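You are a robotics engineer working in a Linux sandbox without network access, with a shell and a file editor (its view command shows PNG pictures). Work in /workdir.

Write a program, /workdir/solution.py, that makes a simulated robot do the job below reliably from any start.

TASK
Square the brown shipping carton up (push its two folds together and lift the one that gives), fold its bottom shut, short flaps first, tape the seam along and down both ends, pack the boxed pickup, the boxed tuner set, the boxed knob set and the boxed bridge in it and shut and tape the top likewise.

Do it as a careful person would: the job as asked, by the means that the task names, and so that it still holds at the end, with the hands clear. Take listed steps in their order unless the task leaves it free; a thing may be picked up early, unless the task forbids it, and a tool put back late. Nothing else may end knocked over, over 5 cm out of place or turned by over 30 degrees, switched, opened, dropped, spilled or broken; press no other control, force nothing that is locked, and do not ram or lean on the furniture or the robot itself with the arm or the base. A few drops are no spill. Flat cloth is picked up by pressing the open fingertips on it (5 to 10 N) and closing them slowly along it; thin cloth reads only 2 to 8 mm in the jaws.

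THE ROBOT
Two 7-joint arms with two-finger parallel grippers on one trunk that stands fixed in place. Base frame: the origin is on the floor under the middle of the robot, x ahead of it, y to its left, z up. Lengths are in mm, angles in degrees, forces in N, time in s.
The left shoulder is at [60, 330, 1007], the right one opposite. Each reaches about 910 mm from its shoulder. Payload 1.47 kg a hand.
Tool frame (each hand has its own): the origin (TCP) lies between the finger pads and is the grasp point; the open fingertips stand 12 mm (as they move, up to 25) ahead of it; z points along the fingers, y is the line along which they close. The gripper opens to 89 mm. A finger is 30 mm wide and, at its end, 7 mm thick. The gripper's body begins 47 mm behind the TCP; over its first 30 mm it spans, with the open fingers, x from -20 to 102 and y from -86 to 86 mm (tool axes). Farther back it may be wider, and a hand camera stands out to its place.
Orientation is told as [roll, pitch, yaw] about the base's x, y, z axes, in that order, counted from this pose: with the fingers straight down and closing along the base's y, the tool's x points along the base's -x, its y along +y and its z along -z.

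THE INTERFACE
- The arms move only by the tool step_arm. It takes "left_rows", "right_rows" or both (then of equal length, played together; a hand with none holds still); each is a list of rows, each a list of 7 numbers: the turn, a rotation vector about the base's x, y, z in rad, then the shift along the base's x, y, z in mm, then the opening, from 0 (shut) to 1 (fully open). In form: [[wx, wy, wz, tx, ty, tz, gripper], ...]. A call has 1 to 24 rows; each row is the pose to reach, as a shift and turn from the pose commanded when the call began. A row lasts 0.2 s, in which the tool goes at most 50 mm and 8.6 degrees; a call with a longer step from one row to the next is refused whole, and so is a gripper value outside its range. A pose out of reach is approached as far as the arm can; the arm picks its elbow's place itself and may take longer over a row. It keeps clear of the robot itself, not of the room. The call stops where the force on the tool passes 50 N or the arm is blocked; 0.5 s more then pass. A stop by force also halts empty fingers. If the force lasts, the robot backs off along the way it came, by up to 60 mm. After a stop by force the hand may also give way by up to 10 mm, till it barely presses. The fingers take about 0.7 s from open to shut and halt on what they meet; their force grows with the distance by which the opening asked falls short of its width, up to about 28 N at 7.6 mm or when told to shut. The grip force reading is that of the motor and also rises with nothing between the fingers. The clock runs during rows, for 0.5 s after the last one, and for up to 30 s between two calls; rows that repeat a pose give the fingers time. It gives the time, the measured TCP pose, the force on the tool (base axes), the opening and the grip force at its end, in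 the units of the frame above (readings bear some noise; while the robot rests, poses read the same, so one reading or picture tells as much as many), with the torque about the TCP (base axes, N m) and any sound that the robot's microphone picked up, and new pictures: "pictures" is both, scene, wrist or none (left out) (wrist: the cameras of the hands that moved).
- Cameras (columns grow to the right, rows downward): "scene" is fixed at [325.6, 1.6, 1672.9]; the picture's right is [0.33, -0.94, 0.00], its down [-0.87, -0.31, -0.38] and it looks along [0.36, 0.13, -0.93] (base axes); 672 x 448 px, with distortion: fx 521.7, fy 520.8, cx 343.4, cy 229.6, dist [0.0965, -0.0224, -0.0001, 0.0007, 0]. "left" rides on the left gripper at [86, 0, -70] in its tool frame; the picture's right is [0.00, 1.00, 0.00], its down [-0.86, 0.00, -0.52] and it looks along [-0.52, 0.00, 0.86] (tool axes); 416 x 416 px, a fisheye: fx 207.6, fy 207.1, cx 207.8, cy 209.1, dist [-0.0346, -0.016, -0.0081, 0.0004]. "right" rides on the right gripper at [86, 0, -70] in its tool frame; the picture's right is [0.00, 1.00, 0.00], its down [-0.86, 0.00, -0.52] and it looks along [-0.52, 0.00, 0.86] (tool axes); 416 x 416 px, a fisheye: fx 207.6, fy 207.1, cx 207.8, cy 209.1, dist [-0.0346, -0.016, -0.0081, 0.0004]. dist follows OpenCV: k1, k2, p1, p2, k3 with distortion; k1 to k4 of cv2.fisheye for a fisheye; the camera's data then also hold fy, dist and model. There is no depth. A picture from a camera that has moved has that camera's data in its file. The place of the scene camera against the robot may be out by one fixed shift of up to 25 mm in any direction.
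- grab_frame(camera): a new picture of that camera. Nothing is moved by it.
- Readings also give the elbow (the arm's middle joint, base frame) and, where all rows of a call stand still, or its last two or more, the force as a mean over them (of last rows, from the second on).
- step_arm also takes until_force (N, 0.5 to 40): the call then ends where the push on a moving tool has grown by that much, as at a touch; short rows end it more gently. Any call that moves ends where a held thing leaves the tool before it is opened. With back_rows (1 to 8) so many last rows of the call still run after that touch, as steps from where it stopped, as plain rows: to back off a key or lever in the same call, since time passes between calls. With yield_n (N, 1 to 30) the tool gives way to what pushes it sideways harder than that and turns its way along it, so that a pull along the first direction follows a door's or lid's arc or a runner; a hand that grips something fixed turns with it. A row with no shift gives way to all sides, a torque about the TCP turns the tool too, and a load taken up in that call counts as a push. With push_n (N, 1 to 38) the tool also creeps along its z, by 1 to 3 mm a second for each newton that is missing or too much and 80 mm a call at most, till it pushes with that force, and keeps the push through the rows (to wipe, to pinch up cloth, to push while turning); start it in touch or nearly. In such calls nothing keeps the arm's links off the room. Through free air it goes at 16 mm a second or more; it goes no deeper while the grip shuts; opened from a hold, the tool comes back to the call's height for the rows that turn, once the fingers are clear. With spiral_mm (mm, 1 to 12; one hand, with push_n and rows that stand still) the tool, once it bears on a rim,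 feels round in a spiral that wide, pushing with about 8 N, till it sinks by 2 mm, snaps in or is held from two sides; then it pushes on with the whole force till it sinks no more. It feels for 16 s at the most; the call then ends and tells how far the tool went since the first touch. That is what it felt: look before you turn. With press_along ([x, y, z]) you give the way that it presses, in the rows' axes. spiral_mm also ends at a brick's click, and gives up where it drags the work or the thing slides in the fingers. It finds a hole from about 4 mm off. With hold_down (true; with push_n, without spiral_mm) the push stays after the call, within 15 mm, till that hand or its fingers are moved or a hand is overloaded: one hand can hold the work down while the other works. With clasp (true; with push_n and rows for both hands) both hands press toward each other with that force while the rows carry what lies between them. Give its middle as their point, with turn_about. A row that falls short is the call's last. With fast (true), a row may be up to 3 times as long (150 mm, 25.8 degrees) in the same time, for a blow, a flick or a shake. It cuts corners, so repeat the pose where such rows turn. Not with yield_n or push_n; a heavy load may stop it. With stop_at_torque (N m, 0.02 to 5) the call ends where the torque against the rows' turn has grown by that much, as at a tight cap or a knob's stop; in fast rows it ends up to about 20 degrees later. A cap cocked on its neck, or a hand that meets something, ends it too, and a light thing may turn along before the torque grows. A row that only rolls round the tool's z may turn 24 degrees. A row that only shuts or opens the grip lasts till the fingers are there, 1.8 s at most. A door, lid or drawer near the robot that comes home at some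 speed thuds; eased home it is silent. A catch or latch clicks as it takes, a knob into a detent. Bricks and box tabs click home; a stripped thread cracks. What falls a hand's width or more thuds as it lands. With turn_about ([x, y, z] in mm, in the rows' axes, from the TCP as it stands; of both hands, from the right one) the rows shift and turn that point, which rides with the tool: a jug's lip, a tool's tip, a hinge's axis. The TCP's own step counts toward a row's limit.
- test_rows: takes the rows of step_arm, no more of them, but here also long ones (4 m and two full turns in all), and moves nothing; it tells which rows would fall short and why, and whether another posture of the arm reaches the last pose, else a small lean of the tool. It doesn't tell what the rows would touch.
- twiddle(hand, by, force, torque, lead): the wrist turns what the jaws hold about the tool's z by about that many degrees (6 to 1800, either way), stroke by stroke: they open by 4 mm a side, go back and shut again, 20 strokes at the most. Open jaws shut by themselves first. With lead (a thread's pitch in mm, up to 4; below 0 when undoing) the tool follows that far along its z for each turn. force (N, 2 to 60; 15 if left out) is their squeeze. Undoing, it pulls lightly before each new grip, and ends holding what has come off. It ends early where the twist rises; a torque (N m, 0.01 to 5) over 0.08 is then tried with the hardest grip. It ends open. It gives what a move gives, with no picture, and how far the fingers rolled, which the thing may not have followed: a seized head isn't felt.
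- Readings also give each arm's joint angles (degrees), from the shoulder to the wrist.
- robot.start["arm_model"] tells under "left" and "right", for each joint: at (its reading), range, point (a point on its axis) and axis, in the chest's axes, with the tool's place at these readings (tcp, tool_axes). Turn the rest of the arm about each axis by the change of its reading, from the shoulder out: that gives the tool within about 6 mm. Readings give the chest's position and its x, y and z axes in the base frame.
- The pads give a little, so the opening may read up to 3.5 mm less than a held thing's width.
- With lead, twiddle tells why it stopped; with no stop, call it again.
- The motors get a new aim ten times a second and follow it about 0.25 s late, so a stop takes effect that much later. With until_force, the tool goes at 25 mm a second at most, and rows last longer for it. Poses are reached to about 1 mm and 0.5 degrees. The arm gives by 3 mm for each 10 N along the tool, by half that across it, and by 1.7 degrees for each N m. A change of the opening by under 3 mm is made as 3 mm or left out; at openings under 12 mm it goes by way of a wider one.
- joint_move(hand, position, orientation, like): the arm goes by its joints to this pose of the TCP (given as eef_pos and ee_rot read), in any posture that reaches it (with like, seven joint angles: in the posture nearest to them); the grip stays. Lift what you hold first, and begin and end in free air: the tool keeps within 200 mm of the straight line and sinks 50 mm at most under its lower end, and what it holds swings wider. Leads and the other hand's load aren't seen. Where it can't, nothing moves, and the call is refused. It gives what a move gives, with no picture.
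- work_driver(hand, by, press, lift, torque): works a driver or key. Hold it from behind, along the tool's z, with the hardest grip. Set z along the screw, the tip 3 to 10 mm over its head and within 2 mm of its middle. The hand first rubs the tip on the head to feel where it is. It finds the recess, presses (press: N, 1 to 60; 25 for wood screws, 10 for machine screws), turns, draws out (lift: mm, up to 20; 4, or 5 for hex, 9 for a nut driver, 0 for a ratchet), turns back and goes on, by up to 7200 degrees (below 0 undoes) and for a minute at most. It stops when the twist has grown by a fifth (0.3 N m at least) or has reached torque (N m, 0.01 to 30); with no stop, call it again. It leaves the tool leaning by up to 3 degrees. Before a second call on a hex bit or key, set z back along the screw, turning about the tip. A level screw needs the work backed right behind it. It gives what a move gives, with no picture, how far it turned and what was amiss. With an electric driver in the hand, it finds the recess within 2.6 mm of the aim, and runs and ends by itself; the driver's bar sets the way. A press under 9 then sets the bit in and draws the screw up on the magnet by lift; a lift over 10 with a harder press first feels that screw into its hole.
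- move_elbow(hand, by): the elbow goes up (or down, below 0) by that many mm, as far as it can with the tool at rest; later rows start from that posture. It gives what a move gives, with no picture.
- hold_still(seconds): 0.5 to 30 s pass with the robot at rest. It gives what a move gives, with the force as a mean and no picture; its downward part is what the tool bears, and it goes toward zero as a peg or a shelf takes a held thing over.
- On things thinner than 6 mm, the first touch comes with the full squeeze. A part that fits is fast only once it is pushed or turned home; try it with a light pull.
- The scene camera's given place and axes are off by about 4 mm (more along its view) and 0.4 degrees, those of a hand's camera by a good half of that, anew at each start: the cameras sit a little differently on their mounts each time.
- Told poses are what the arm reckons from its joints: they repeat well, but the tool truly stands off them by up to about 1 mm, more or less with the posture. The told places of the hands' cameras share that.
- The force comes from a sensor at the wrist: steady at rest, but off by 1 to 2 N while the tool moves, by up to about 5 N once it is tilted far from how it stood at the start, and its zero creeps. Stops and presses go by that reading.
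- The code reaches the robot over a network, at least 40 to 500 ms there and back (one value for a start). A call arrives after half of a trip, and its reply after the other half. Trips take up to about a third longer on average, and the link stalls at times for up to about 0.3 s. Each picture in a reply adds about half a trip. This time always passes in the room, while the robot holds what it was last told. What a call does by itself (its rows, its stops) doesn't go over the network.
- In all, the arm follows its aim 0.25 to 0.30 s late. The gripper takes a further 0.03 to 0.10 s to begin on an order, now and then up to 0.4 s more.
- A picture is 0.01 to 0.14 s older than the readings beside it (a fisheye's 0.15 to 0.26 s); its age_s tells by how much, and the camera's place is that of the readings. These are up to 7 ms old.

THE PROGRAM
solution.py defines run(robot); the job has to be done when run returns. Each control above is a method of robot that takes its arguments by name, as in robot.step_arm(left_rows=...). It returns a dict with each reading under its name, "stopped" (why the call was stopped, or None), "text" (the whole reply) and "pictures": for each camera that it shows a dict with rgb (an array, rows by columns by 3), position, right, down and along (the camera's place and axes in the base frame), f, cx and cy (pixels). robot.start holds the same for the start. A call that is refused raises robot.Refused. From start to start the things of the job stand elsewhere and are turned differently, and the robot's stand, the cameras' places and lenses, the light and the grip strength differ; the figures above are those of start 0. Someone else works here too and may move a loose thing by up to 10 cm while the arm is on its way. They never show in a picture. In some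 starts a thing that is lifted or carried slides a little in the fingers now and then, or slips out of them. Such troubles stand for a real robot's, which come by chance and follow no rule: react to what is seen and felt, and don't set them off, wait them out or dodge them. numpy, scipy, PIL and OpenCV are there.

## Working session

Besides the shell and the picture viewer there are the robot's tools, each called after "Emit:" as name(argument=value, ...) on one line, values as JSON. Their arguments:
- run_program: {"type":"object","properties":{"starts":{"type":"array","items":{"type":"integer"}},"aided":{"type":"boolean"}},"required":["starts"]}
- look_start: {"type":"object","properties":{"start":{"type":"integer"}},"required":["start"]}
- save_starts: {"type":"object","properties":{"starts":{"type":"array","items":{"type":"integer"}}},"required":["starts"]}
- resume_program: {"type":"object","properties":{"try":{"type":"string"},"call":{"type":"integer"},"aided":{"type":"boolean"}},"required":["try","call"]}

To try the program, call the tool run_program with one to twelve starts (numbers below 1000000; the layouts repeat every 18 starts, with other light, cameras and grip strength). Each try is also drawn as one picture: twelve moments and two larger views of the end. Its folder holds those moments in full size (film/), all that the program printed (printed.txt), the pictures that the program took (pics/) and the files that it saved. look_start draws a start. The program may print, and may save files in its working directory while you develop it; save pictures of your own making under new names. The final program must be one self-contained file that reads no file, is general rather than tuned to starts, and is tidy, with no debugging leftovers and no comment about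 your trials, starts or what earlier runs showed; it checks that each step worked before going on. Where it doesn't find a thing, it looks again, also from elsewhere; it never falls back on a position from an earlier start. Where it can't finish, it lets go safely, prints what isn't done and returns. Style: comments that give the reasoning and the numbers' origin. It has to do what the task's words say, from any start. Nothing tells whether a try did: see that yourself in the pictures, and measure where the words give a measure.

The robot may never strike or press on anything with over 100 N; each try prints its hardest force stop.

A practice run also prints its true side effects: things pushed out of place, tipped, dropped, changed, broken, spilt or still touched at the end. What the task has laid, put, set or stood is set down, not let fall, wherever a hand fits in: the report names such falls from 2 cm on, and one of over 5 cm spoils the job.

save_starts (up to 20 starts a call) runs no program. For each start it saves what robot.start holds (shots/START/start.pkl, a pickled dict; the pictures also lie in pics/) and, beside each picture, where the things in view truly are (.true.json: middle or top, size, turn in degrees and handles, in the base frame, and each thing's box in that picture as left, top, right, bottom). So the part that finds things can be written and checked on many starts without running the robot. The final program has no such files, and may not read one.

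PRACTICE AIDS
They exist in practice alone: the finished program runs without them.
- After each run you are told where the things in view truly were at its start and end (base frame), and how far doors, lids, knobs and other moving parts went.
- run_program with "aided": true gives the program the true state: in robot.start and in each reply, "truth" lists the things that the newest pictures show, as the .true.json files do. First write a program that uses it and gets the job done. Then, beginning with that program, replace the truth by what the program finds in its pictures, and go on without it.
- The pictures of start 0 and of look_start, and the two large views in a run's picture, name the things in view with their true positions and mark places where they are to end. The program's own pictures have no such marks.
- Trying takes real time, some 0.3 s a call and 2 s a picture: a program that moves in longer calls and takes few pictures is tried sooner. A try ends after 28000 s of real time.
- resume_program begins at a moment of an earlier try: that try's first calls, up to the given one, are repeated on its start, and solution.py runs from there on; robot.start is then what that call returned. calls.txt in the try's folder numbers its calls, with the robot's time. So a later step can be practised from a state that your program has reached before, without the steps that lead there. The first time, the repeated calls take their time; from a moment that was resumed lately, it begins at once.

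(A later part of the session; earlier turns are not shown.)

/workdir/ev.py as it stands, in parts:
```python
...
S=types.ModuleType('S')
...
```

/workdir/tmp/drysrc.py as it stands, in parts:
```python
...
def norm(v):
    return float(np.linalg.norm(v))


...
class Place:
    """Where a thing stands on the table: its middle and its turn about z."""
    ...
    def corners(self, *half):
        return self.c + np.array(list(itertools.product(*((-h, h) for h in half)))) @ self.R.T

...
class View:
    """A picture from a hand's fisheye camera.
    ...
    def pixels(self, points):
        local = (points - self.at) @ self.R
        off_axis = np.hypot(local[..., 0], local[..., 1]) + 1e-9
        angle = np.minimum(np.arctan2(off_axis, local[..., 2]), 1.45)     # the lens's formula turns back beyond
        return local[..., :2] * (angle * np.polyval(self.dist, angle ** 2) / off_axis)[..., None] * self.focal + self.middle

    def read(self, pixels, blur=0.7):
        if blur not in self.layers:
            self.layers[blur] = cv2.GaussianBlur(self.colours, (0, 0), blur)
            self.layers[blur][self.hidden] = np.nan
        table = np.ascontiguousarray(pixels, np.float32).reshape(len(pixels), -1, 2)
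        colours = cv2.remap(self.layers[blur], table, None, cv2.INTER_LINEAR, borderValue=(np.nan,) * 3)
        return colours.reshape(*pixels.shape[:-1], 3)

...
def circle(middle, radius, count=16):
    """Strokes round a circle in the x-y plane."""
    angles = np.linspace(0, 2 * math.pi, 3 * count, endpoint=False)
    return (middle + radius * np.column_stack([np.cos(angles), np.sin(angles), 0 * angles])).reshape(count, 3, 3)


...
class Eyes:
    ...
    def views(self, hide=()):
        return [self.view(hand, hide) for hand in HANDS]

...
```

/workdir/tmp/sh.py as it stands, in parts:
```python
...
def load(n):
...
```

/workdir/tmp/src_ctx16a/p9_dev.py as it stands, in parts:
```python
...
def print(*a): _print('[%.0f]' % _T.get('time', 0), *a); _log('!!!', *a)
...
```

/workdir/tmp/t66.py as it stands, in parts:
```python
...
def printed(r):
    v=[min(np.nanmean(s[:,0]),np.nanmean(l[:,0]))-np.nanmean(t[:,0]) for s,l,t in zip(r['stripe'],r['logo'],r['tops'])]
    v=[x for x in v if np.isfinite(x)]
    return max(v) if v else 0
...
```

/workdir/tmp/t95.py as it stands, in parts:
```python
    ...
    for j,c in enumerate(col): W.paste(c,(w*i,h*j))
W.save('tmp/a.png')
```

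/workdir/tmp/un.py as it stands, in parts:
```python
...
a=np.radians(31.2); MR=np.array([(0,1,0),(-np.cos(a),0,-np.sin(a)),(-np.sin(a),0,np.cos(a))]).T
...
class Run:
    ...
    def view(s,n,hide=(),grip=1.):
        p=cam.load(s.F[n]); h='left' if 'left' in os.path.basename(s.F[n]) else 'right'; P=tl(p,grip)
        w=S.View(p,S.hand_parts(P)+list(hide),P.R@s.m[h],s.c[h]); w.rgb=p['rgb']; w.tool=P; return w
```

```bash
cd /workdir; grep -l move_elbow -r src src_old tmp/*.py | head
```

```text
(no output)
```

```bash
cd /workdir && cat > tmp/t110.py <<'E'
# the wrist's bend seen in all dev logs: where does it go under 12 degrees or flip
import glob,re,collections
W=collections.defaultdict(list)
n=0
for f in sorted(glob.glob('runs/0[5-7]*/moves.txt')):
    run=f.split('/')[1]; n+=1
    worst={}
    for l in open(f):
        w=l.split()[1].split(':')[0]
        for m in re.finditer(r'\|([lr]) .*? q ((?:-?\d+ ?){7})',l):
            q=list(map(int,m.group(2).split()))
            k=(w,m.group(1))
            if q[5]<worst.get(k,(12,))[0]: worst[k]=(q[5],q[2],q[4])
    for k,v in worst.items(): W[k].append((run[:3]+'/'+run[9:],)+v)
print(n,'runs')
for k,v in sorted(W.items()): print(k,len(v),'neg',sum(x[1]<0 for x in v),sorted(v,key=lambda x:x[1])[:8])
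E
./py tmp/t110.py
```

```text
90 runs
('_check_reached', 'l') 1 neg 0 [('071/509', 3, 0, 1)]
('approach', 'l') 3 neg 1 [('071/419', -1, -2, -7), ('071/509', 8, 0, 1), ('068/401', 11, 8, -19)]
('fetch', 'l') 4 neg 1 [('071/419', -1, 0, -8), ('071/509', 8, 0, 1), ('055/131', 11, 3, -7), ('067/131', 11, 2, -8)]
('fold', 'l') 27 neg 23 [('053/6', -17, 83, -27), ('062/335', -17, 89, -22), ('054/101', -16, 88, -26), ('055/132', -16, 83, -22), ('066/335', -16, 89, -24), ('068/407', -16, 92, -4), ('071/420', -16, 84, -24), ('074/516', -16, 87, -26)]
('fold_short_flaps', 'l') 28 neg 18 [('062/335', -13, 92, -23), ('054/101', -12, 92, -27), ('059/137', -12, 96, -10), ('068/407', -12, 96, -3), ('053/6', -11, 91, -14), ('066/335', -11, 91, -24), ('074/516', -11, 90, -27), ('055/120', -10, 94, -7)]
('hold_shut', 'l') 19 neg 2 [('054/110', -6, 21, 68), ('059/128', -4, 18, 80), ('066/123', 7, 68, 120), ('071/430', 7, 12, 80), ('072/448', 7, 20, 80), ('051/16', 8, 10, 109), ('053/34', 8, 0, 81), ('067/131', 8, 20, 77)]
('let_go', 'l') 2 neg 0 [('071/509', 1, 0, 1), ('071/419', 10, 0, -1)]
('let_go', 'r') 3 neg 1 [('050/11', -4, -32, 161), ('053/26', 11, -3, -3), ('053/8', 11, 0, -4)]
('put_back', 'r') 1 neg 1 [('050/11', -2, -16, 169)]
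('quarter_turn', 'r') 3 neg 3 [('053/24', -37, -100, 30), ('051/14', -26, 76, 21), ('074/518', -25, 76, 22)]
('release', 'r') 1 neg 1 [('050/11', -2, -20, 170)]
('rise', 'r') 5 neg 3 [('050/11', -50, -41, 152), ('053/24', -3, -56, 52), ('055/132', -1, -55, 108), ('062/335', 4, -53, 116), ('054/101', 8, -46, 113)]
('slide_box', 'l') 7 neg 5 [('071/419', -23, 2, -15), ('068/401', -21, -4, -20), ('055/131', -20, 3, -10), ('067/131', -20, 2, -11), ('071/509', -2, 14, 4), ('053/34', 7, 13, -15), ('051/16', 8, 12, -7)]
('slide_box', 'r') 5 neg 2 [('055/115', -2, 2, -1), ('068/404', -1, 3, 19), ('053/41', 8, 3, -7), ('055/131', 11, -7, 14), ('068/401', 11, 1, -4)]
('square_up', 'r') 6 neg 2 [('051/14', -26, 77, 20), ('074/518', -24, 77, 22), ('059/129', 5, 36, 96), ('051/3', 6, 35, 94), ('059/140', 10, 37, 34), ('067/122', 11, 36, 39)]
('tape', 'l') 2 neg 0 [('055/131', 10, 18, 77), ('072/437', 10, 1, 110)]
('travel', 'r') 3 neg 3 [('050/11', -93, 6, 176), ('062/335', -72, -80, 133), ('055/132', -70, -78, 133)]
```

```bash
cd /workdir && cat runs/073_start516/printed.txt | cut -c1-200; sed -n 300,322p runs/073_start516/calls.txt; grep -n -i "bridge" runs/074_start516/dev.txt | tail -12; ls runs/073_start516/film; ls runs/073_start516/pics | sed -n '1,4p;$p'; cat py
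```

```text
Trying to pack the tuner set: the tuner set is no longer where it was.
Trying to pack the tuner set: the tuner set left the left hand.
Trying to pack the bridge: the bridge left the right hand.
Trying to pack the bridge: not to be seen: bridge.
Trying to pack the bridge: not to be seen: bridge.
Trying to pack the bridge: not to be seen: bridge.
Trying to pack the bridge: not to be seen: bridge.
Trying to pack the bridge: not to be seen: bridge.
Trying to pack the bridge: not to be seen: bridge.
Trying to pack the bridge: not to be seen: bridge.
Stopped: eight tries to pack the bridge failed. Not done: pack the bridge; fold the short top flaps; fold the long top flaps; tape the top; put the gun back.
300 542.8 s step_arm
301 544.5 s step_arm
302 546.6 s step_arm
303 546.7 s grab_frame
304 551.8 s step_arm
305 554.0 s step_arm
306 554.1 s grab_frame
307 555.9 s step_arm
308 556.0 s grab_frame
309 558.0 s step_arm
310 559.9 s step_arm
311 561.8 s step_arm
312 564.1 s step_arm
313 565.6 s step_arm
314 567.6 s step_arm
315 569.8 s joint_move
316 569.9 s grab_frame
317 570.1 s grab_frame
318 573.9 s step_arm
319 576.1 s joint_move
320 576.2 s grab_frame
321 576.4 s grab_frame
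322 580.7 s step_arm
5:14 wake.survey.spot box bridge (780, -104) turned 69 [0.72, 0.42, 0.4] err +2.5 -0.8 +0.9 t0.6
13:37 _ach.square.survey.spot box bridge (780, -105) turned 68 [0.72, 0.72, 0.43] err +1.2 -1.3 -0.4 t0.7
69:== pack the bridge 448.4
70:465 _ach.pack.fetch.approach.spot box bridge (778, -105) turned 67 [0.69, 0.68, 0.54] err +1.4 +0.6 -1.1 t0.3
71:468 _ach.pack.fetch.approach.spot box bridge (779, -105) turned 67 [0.65, 0.64, 0.48] err +1.3 -0.3 -1.1 t0.3
72:478 _ach.pack.fetch.spot box bridge (726, -85) turned 66 [0.7, 0.41, 0.4] err +2.2 -0.5 -1.1 t0.3
73:485 _ach.pack.fetch.approach.spot box bridge (723, -89) turned 67 [0.63, 0.45, 0.44] err -2.5 +1.2 -0.2 t0.3
74:487 _ach.pack.fetch.approach.spot box bridge (725, -87) turned 66 [0.71, 0.71, 0.44] err -0.2 +0.2 -0.6 t0.3
77:   packed bridge [0.76, 0.58] ('-1.8 +0.1 -0.6', 797.0, 0)
00_0s.png
01_31s.png
02_62s.png
03_105s.png
04_133s.png
05_172s.png
06_218s.png
07_277s.png
08_345s.png
09_479s.png
10_598s.png
11_721s.png
000_left.json
000_left.png
000_right.json
000_right.png
460_right.png
#!/bin/bash
cd /workdir; PYTHONPATH=/workdir:$PYTHONPATH OMP_NUM_THREADS=1 OPENBLAS_NUM_THREADS=1 python3 "$@"
```

Emit:
resume_program(try="073_start516", call=313)

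```text
start 516: the program ran to its end; ended at 566 s after 0 calls; force stops 0; side effects: order bridge was dropped, not set down; boxed bridge was let fall 9 cm into its place; picture: runs/079_start516/film.png
truly, at the start (base frame, mm): boxed pickup middle [462.0, 179.0, 758.0], turned -64.0 degrees; brown shipping carton inside top [469.0, 3.0, 818.0], turned -91.0 degrees; boxed tuner set middle [742.0, 54.0, 757.0], turned -7.0 degrees; boxed knob set middle [764.0, 165.0, 755.0], turned -137.0 degrees; boxed bridge middle [778.0, -106.0, 754.0], turned 68.0 degrees; brown shipping carton back bottom flap middle [422.0, -146.0, 751.0], turned to 0.0 degrees (shut 90.0, open 0.0); brown shipping carton back wall middle [511.0, -148.0, 751.0], turned to 178.0 degrees (shut 90.0, open 0.0); brown shipping carton back top flap middle [600.0, -149.0, 751.0], turned to 0.0 degrees (shut 90.0, open 0.0); brown shipping carton front bottom flap middle [425.0, 4.0, 742.0], turned to 0.0 degrees (shut 90.0, open 0.0); brown shipping carton left bottom flap middle [429.0, 34.0, 748.0], turned to 0.0 degrees (shut 90.0, open 0.0); brown shipping carton left wall middle [514.0, 32.0, 748.0], turned to 2.0 degrees (shut 90.0, open 0.0); brown shipping carton front top flap middle [602.0, 1.0, 742.0], turned to 0.0 degrees (shut 90.0, open 0.0); red tape gun middle [599.0, -379.0, 769.0], turned 1.0 degrees; brown shipping carton left top flap middle [599.0, 31.0, 748.0], turned to 0.0 degrees (shut 90.0, open 0.0); wound copper coil middle [605.0, 350.0, 746.0], turned -90.0 degrees; flat ceramic magnet middle [655.0, 350.0, 743.0], turned -90.0 degrees
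truly, at the end (base frame, mm): brown shipping carton middle [507.0, 55.0, 792.0], turned -13.0 degrees; boxed pickup middle [438.0, -13.0, 765.0], turned -178.0 degrees; brown shipping carton inside top [490.0, -20.0, 748.0], turned -13.0 degrees; boxed tuner set middle [546.0, -32.0, 764.0], turned 169.0 degrees; boxed knob set middle [558.0, -36.0, 796.0], turned 168.0 degrees; boxed bridge middle [656.0, -112.0, 764.0], turned 79.0 degrees; brown shipping carton right top flap middle [596.0, -44.0, 877.0], turned to 0.8 degrees (shut 90.0, open 0.0); brown shipping carton front top flap middle [507.0, 55.0, 881.0], turned to 0.2 degrees (shut 90.0, open 0.0); brown shipping carton right wall middle [597.0, -45.0, 792.0], turned to 87.7 degrees (shut 90.0, open 0.0); brown shipping carton back top flap middle [478.0, -97.0, 881.0], turned to -0.7 degrees (shut 90.0, open 0.0); brown shipping carton left top flap middle [388.0, 3.0, 877.0], turned to 0.1 degrees (shut 90.0, open 0.0); brown shipping carton right bottom flap middle [559.0, -37.0, 746.0], turned to 89.9 degrees (shut 90.0, open 0.0); brown shipping carton back wall middle [478.0, -96.0, 792.0], turned to 92.3 degrees (shut 90.0, open 0.0); carton leaflet middle [960.0, -92.0, 873.0], turned -85.0 degrees; brown shipping carton back bottom flap middle [487.0, -59.0, 742.0], turned to 90.2 degrees (shut 90.0, open 0.0); brown shipping carton left wall middle [388.0, 3.0, 792.0], turned to 87.7 degrees (shut 90.0, open 0.0)
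truly, parts that move: brown shipping carton back bottom flap turns from 90 (shut) to 0 (open) degrees: 0 at the start, -1.2 to 90.3 on the way, 90.2 at the end; brown shipping carton back wall turns from 90 (shut) to 0 (open) degrees: 178 at the start, 45 to 178 on the way, 92.3 at the end; brown shipping carton back top flap turns from 90 (shut) to 0 (open) degrees: 0 at the start, -0.7 to 2 on the way, -0.7 at the end; brown shipping carton front bottom flap turns from 90 (shut) to 0 (open) degrees: 0 at the start, -2 to 90.3 on the way, 90.2 at the end; brown shipping carton left bottom flap turns from 90 (shut) to 0 (open) degrees: 0 at the start, 0 to 124.8 on the way, 89.9 at the end; brown shipping carton left wall turns from 90 (shut) to 0 (open) degrees: 2 at the start, 2 to 135 on the way, 87.7 at the end; brown shipping carton front top flap turns from 90 (shut) to 0 (open) degrees: 0 at the start, 0 to 2.4 on the way, 0.2 at the end; brown shipping carton left top flap turns from 90 (shut) to 0 (open) degrees: 0 at the start, 0 to 0.1 on the way, 0.1 at the end
time: 565.6
left_eef_pos: [481.4, 217.2, 1022.7]
left_ee_rot: [0.0, -19.8, -102.1]
left_ft_force: [-0.1, 0.3, 0.1]
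left_ft_torque: [-0.04, -0.04, 0.0]
left_grip_width: 88.8
left_grip_force: 0.1
left_joint angles: [-49.3, -11.2, 50.0, 116.2, 28.7, 77.3, 69.9]
left_elbow: [75.1, 286.2, 1301.1]
right_eef_pos: [697.3, -114.6, 974.4]
right_ee_rot: [0.0, 0.0, 68.0]
right_ft_force: [1.2, 0.6, -0.1]
right_ft_torque: [-0.08, 0.19, 0.0]
right_grip_width: 41.1
right_grip_force: 0.1
right_joint angles: [25.9, 47.5, -16.0, 47.4, 11.7, 86.3, 126.2]
right_elbow: [291.0, -234.0, 1168.0]
right joints allow a turn about the tool's z of: [50.0, -320.0]
chest position: [-0.0, -0.0, 1007.1]
chest axes: [[1.0, 0.0, 0.0], [0.0, 1.0, 0.0], [0.0, 0.0, 1.0]]
```

```bash
cd /workdir && ls runs/073_start516/pics | grep png | tail -90 | tr '\n' ' '; cat tmp/un.py | head -60
```

```text
248_left.png 254_left.png 257_left.png 260_left.png 268_left.png 269_right.png 274_left.png 276_left.png 282_left.png 283_right.png 293_left.png 294_right.png 297_left.png 299_left.png 307_left.png 310_left.png 312_left.png 318_left.png 319_right.png 329_left.png 330_right.png 335_right.png 338_right.png 345_right.png 348_right.png 350_right.png 359_left.png 360_right.png 363_left.png 364_right.png 367_left.png 368_right.png 371_left.png 372_right.png 374_left.png 375_right.png 378_left.png 379_right.png 381_left.png 382_right.png 384_left.png 385_right.png 387_left.png 388_right.png 390_left.png 391_right.png 393_left.png 394_right.png 396_left.png 397_right.png 400_left.png 401_right.png 403_left.png 404_right.png 406_left.png 407_right.png 409_left.png 410_right.png 412_left.png 413_right.png 415_left.png 416_right.png 418_left.png 419_right.png 421_left.png 422_right.png 425_left.png 426_right.png 428_left.png 429_right.png 431_left.png 432_right.png 434_left.png 435_right.png 437_left.png 438_right.png 440_left.png 441_right.png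 443_left.png 444_right.png 446_left.png 447_right.png 450_left.png 451_right.png 453_left.png 454_right.png 456_left.png 457_right.png 459_left.png 460_right.png """views from unaided runs"""
import sys; sys.path.insert(0,'/workdir/tmp')
from ev import *
import cam, warnings; warnings.simplefilter('ignore')
a=np.radians(31.2); MR=np.array([(0,1,0),(-np.cos(a),0,-np.sin(a)),(-np.sin(a),0,np.cos(a))]).T
def tl(p,grip=1.):
    R=np.column_stack([p[k] for k in ('right','down','along')])@MR.T
    return S.Pose(p['position']-R@(86,0,-70),R,grip)
class Run:
    def __init__(s,r):
        s.d=glob.glob('/workdir/runs/%s*'%r)[0]
        s.F={int(os.path.basename(f).split('_')[0]):f for f in glob.glob(s.d+'/pics/*.png') if 'scene' not in f}
        s.F=dict(sorted(s.F.items())); s.m={}; s.c={}
        for h in S.HANDS:
            p=next(p for p in (cam.load(f) for n,f in s.F.items() if h in os.path.basename(f)) if np.linalg.norm(np.abs(tl(p).p)-(520,200,1060))<4); P=tl(p)
            f,_=S.fit([S.View(p)],S.hand_strokes(),P,(9,9,9,0,0,0),step=1.5); s.m[h]=(P.p-f.p)@P.R
            s.c[h]=S.mat_colour(S.View(p,S.hand_parts(P),P.R@s.m[h]))
    def view(s,n,hide=(),grip=1.):
        p=cam.load(s.F[n]); h='left' if 'left' in os.path.basename(s.F[n]) else 'right'; P=tl(p,grip)
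        w=S.View(p,S.hand_parts(P)+list(hide),P.R@s.m[h],s.c[h]); w.rgb=p['rgb']; w.tool=P; return w
```

```bash
cd /workdir && cat > tmp/t111.py <<'E'
import sys; sys.path.insert(0,'/workdir/tmp')
from un import *
import cv2
r=Run('073_start516')
carton=S.Place(490,-20,S.UPRIGHT,-13)
hull=[carton.corners(S.HALF_LONG,S.HALF_WIDE,S.LONG_RISE+S.LONG_FLAP)]
true=S.Box('bridge',(88,28,48),False,S.Place(656,-112,764,79))
tiles=[]
for n in (359,360,363,364,367,368,371,372):
    v=r.view(n,hull); im=v.rgb.copy()
    im[v.hidden]=(im[v.hidden]*0.6+np.array([0,0,60])).astype(np.uint8)
    px=v.pixels(true.c[None])[0]
    x,y=np.clip(px,60,356).astype(int)
    crop=cv2.resize(im[y-60:y+60,x-60:x+60],None,fx=3.2,fy=3.2,interpolation=cv2.INTER_CUBIC)
    for p in v.pixels(true.corners(44,14,24)): cv2.circle(crop,tuple(((p-(x-60,y-60)+.5)*3.2).astype(int)),2,(255,255,0),-1)
    cv2.putText(crop,str(n),(5,20),0,.6,(255,255,255),2); tiles.append(crop)
cv2.imwrite('tmp/a.png',np.vstack([np.hstack(tiles[:4]),np.hstack(tiles[4:])])[...,::-1])
E
./py tmp/t111.py
```

```text
(no output)
```

View /workdir/tmp/a.png

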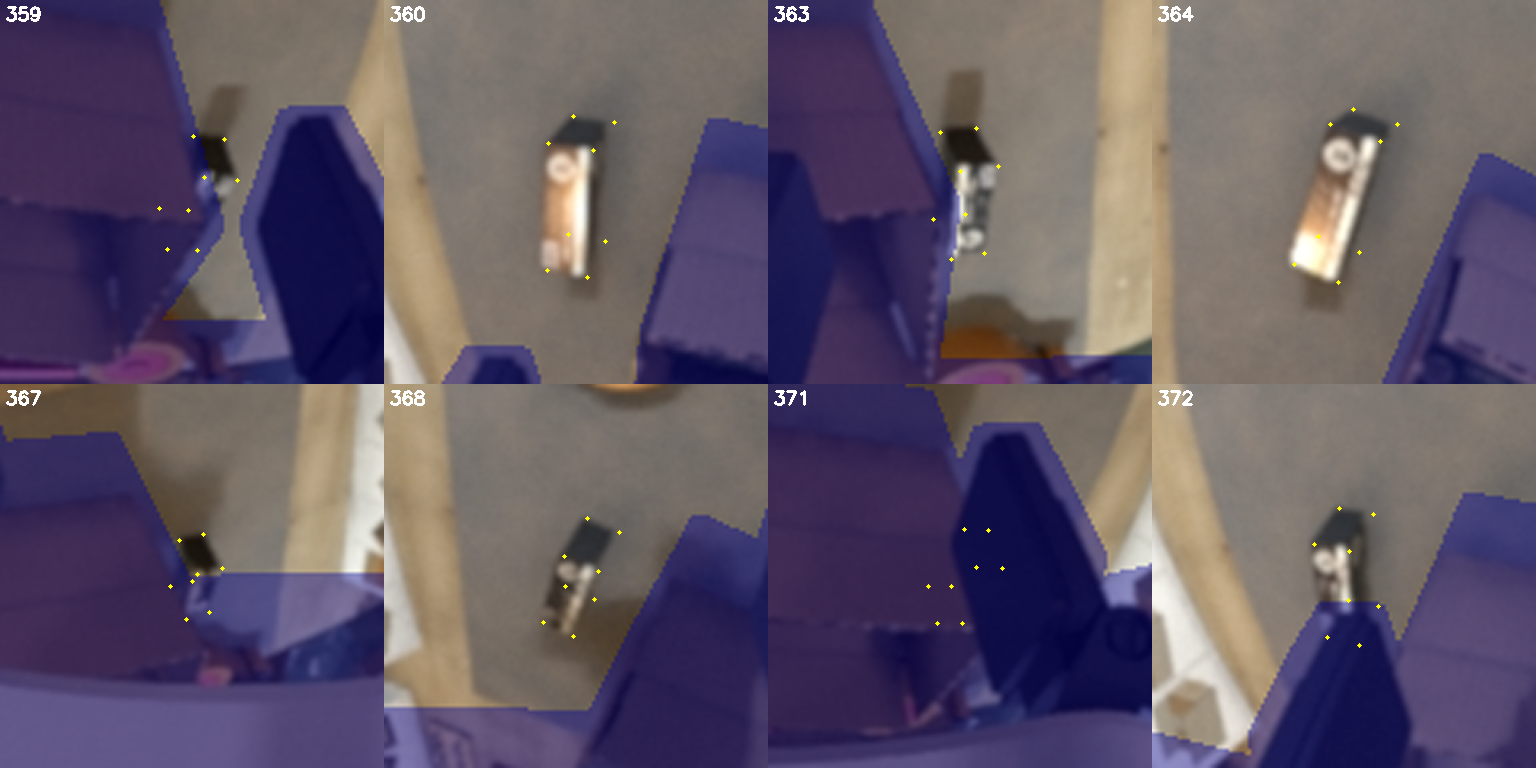

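```bash
cd /workdir && cat > tmp/t112.py <<'E'
# rectified faces of each box, from the best-facing dev views
import sys; sys.path.insert(0,'/workdir/tmp')
from un import *
import cv2, json
best={}
for d in sorted(glob.glob('runs/07[124]_*'))[:14]+sorted(glob.glob('runs/05[45]_*')):
    if not os.path.exists(d+'/views.jsonl'): continue
    F=sorted((f for f in glob.glob(d+'/pics/*.json') if 'scene' not in f and 'true' not in f and not os.path.basename(f).startswith('000')),key=lambda f:int(os.path.basename(f).split('_')[0]))
    L=[json.loads(l) for l in open(d+'/views.jsonl')]
    if len(F)!=len(L): print(d,len(F),len(L)); continue
    for f,l in zip(F,L):
        at=np.array(l['position'])
        for t in l['truth']:
            nm=t['name'][6:]
            if nm not in S.BOXES or t.get('tilt',0)>3: continue
            size=np.array(S.BOXES[nm][0],float)
            if abs(t['centre'][2]-740-size[2]/2)>2: continue
            P=S.Place(*t['centre'],t['yaw'])
            for k,(n,h) in enumerate(((P.u,size[1]),(-P.u,size[1]),(P.e,size[0]),(-P.e,size[0]))):
                v=at-(P.c+n*h/2); q=(v@n)/np.linalg.norm(v)**3
                best.setdefault((nm,k),[]).append((q,f,P))
rows=[]
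for nm in S.BOXES:
    size=np.array(S.BOXES[nm][0],float); row=[]
    for k in range(4):
        for q,f,P in sorted(best[nm,k],key=lambda x:-x[0])[:40:20]:
            p=cam.load(f[:-5]+'.png'); v=S.View(p)
            n,a,h=((P.u,-P.e,size[1]),(-P.u,P.e,size[1]),(P.e,P.u,size[0]),(-P.e,-P.u,size[0]))[k]
            xs=np.arange(-60,60,.6); zs=np.arange(30,-30,-.6)
            pts=P.c+n*h/2+xs[None,:,None]*a+zs[:,None,None]*S.Z
            row.append(cv2.remap(p['rgb'],v.pixels(pts).astype(np.float32),None,cv2.INTER_LINEAR))
    rows.append(np.hstack(row))
cv2.imwrite('tmp/a.png',np.vstack(rows)[...,::-1])
E
./py tmp/t112.py
```

```text
(no output)
```

View /workdir/tmp/a.png

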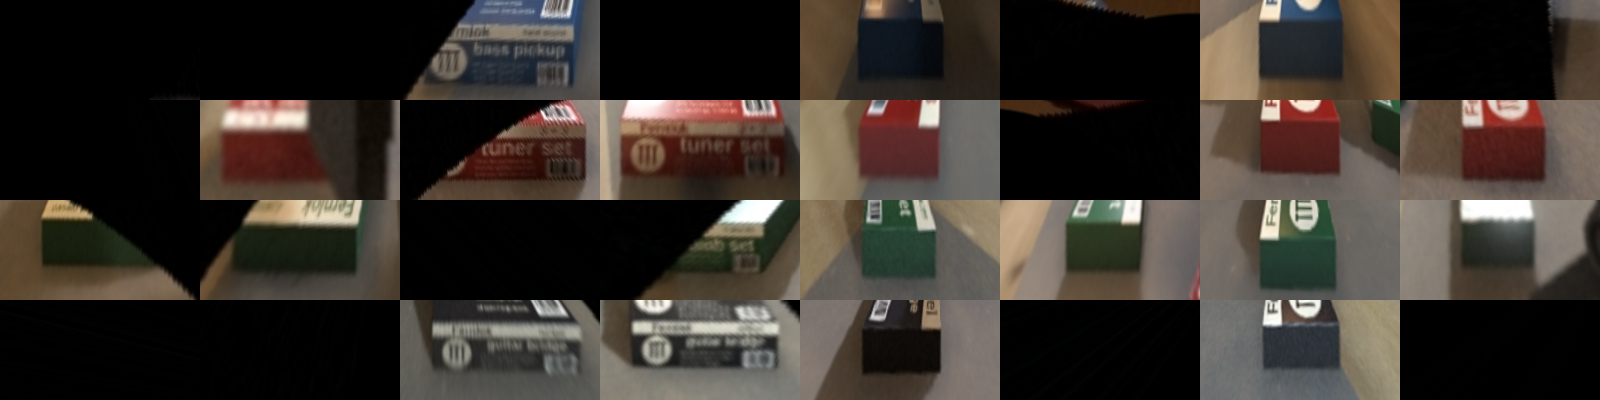

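```bash
cd /workdir && cat > tmp/t113.py <<'E'
exec(open('tmp/t112.py').read().split('rows=[]')[0])
rows=[]
for nm in S.BOXES:
    size=np.array(S.BOXES[nm][0],float); row=[]
    for q,f,P in sorted(best[nm,1],key=lambda x:-x[0]):
        p=cam.load(f[:-5]+'.png'); v=S.View(p)
        xs=np.arange(-56,56,.25); zs=np.arange(22,-22,-.25)
        pts=P.c-P.u*size[1]/2+xs[None,:,None]*P.e+zs[:,None,None]*S.Z
        im=cv2.remap(p['rgb'],v.pixels(pts).astype(np.float32),None,cv2.INTER_CUBIC)
        if (im.sum(axis=2)==0).mean()>0.01: continue
        for x in range(0,448,40): im[-6:,x]=(255,255,0)
        row.append(im)
        if len(row)==9: break
    rows.append(np.hstack(row[::4]))
cv2.imwrite('tmp/a.png',np.vstack(rows)[...,::-1])
E
./py tmp/t113.py
cat > tmp/t114.py <<'E'
# how boxes lay after each slip in the dev runs
import glob,json,re,os,numpy as np
for d in sorted(glob.glob('runs/0[4-7]*')):
    if not os.path.exists(d+'/dev.txt') or not os.path.exists(d+'/views.jsonl'): continue
    L=[json.loads(l) for l in open(d+'/views.jsonl')]
    for m in re.finditer(r'\[(\d+)\] Trying to pack the (.*?): the .* left the (\w+) hand',open(d+'/printed.txt').read()):
        t0=float(m.group(1)); nm='boxed '+m.group(2)
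        b=[t for l in L if l['now']['time']<=t0+.6 for t in l['truth'] if t['name']==nm]
        a=[t for l in L if l['now']['time']>t0+1 for t in l['truth'] if t['name']==nm]
        print(d[5:],t0,nm[6:],b and np.round(b[-1]['centre']),a and (np.round(a[0]['centre']),a[0]['tilt']))
E
./py tmp/t114.py
```

```text
046_start5 536.0 bridge [ 804. -281.  754.] (array([ 786., -275.,  754.]), 0)
046_start5 572.0 bridge [ 786. -275.  754.] (array([ 791., -273.,  754.]), 0)
046_start6 467.0 tuner set [725. -37. 757.] (array([729., -32., 757.]), 0)
051_start17 459.0 knob set [768. 124. 755.] (array([704., 115., 755.]), 0)
054_start107 429.0 knob set [773. 125. 755.] (array([753., 107., 755.]), 0)
054_start107 452.0 knob set [753. 107. 755.] (array([754., 108., 755.]), 0)
054_start107 477.0 knob set [754. 108. 755.] (array([751.,  90., 755.]), 0)
059_start116 277.0 pickup [607. 270. 758.] (array([606., 270., 758.]), 0)
059_start116 424.0 knob set [708. -55. 755.] (array([705., -56., 755.]), 0)
059_start128 331.0 tuner set [686. 133. 757.] (array([689., 134., 757.]), 0)
059_start130 509.0 bridge [ 572. -131.  754.] (array([ 572., -131.,  754.]), 0)
059_start140 287.0 pickup [707. 263. 758.] (array([720., 266., 758.]), 0)
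062_start330 304.0 pickup [732. 118. 758.] (array([702., 128., 758.]), 0)
067_start122 404.0 knob set [752. 100. 755.] (array([747., 114., 755.]), 0)
067_start125 313.0 pickup [654. 246. 758.] (array([654., 246., 758.]), 0)
067_start125 594.0 bridge [610. -95. 754.] (array([610., -95., 754.]), 0)
067_start131 542.0 knob set [ 744. -156.  755.] (array([ 654., -188.,  762.]), 90)
067_start131 654.0 bridge [ 760. -243.  754.] (array([ 754., -235.,  754.]), 0)
068_start400 471.0 knob set [ 537. -132.  755.] (array([ 537., -132.,  755.]), 0)
068_start400 520.0 bridge [ 670. -233.  754.] (array([ 668., -231.,  754.]), 0)
068_start402 332.0 pickup [733. 122. 758.] (array([692., 135., 758.]), 0)
068_start409 430.0 bridge [ 736. -169.  754.] (array([ 731., -174.,  754.]), 0)
068_start412 568.0 bridge [ 652. -191.  754.] (array([ 652., -191.,  754.]), 0)
071_start421 431.0 tuner set [765. 194. 757.] (array([763., 196., 757.]), 0)
071_start421 492.0 tuner set [677. 163. 757.] (array([677., 163., 757.]), 0)
071_start421 625.0 knob set [731. -80. 755.] (array([720., -80., 755.]), 0)
074_start513 369.0 knob set [693. -93. 755.] (array([706., -91., 755.]), 0)
```

View /workdir/tmp/a.png

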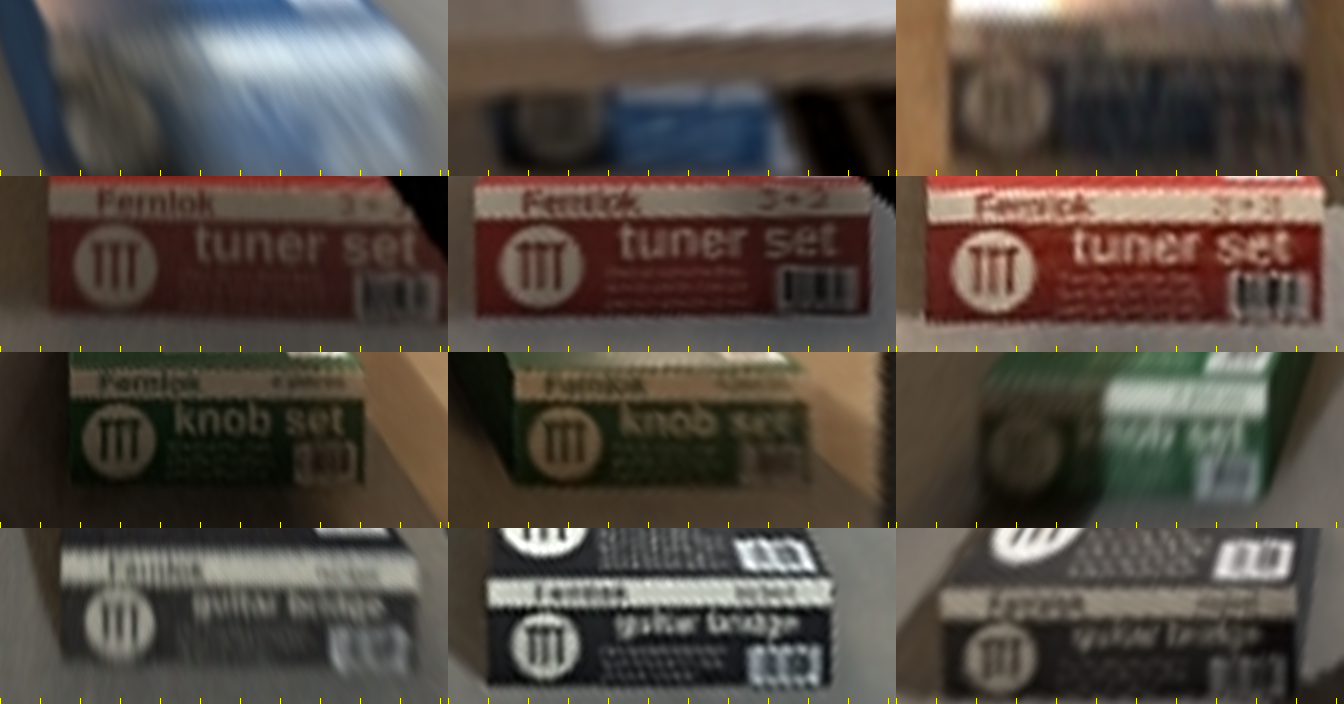

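```bash
cd /workdir && cat > tmp/t115.py <<'E'
import sys; sys.path.insert(0,'/workdir/tmp')
from un import *
import cv2, json
best={}
for d in sorted(glob.glob('runs/07[124]_*')):
    if not os.path.exists(d+'/views.jsonl'): continue
    F=sorted((f for f in glob.glob(d+'/pics/*.json') if 'scene' not in f and 'true' not in f and not os.path.basename(f).startswith('000')),key=lambda f:int(os.path.basename(f).split('_')[0]))
    L=[json.loads(l) for l in open(d+'/views.jsonl')]
    if len(F)!=len(L): continue
    for f,l in zip(F,L):
        at=np.array(l['position'])
        if 'approach' not in l['tag']: continue
        for t in l['truth']:
            nm=t['name'][6:]
            if nm not in S.BOXES or t.get('tilt',0)>3: continue
            size=np.array(S.BOXES[nm][0],float)
            if abs(t['centre'][2]-740-size[2]/2)>2: continue
            P=S.Place(*t['centre'],t['yaw']); v=at-P.at(0,0,size[2]/2)
            if v[2]>150: best.setdefault(nm,[]).append((v[2]/np.linalg.norm(v)**3,f,P))
rows=[]
for nm in S.BOXES:
    size=np.array(S.BOXES[nm][0],float); row=[]
    for q,f,P in sorted(best[nm],key=lambda x:-x[0])[:12:4]:
        p=cam.load(f[:-5]+'.png'); v=S.View(p)
        xs=np.arange(-56,56,.25); zs=np.arange(32,-32,-.25)
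        pts=P.c+S.Z*size[2]/2+xs[None,:,None]*P.e+zs[:,None,None]*P.u
        im=cv2.remap(p['rgb'],v.pixels(pts).astype(np.float32),None,cv2.INTER_CUBIC)
        for x in range(0,448,40): im[-6:,x]=(255,255,0)
        row.append(im)
    rows.append(np.hstack(row))
cv2.imwrite('tmp/a.png',np.vstack(rows)[...,::-1])
E
./py tmp/t115.py
```

```text
(no output)
```

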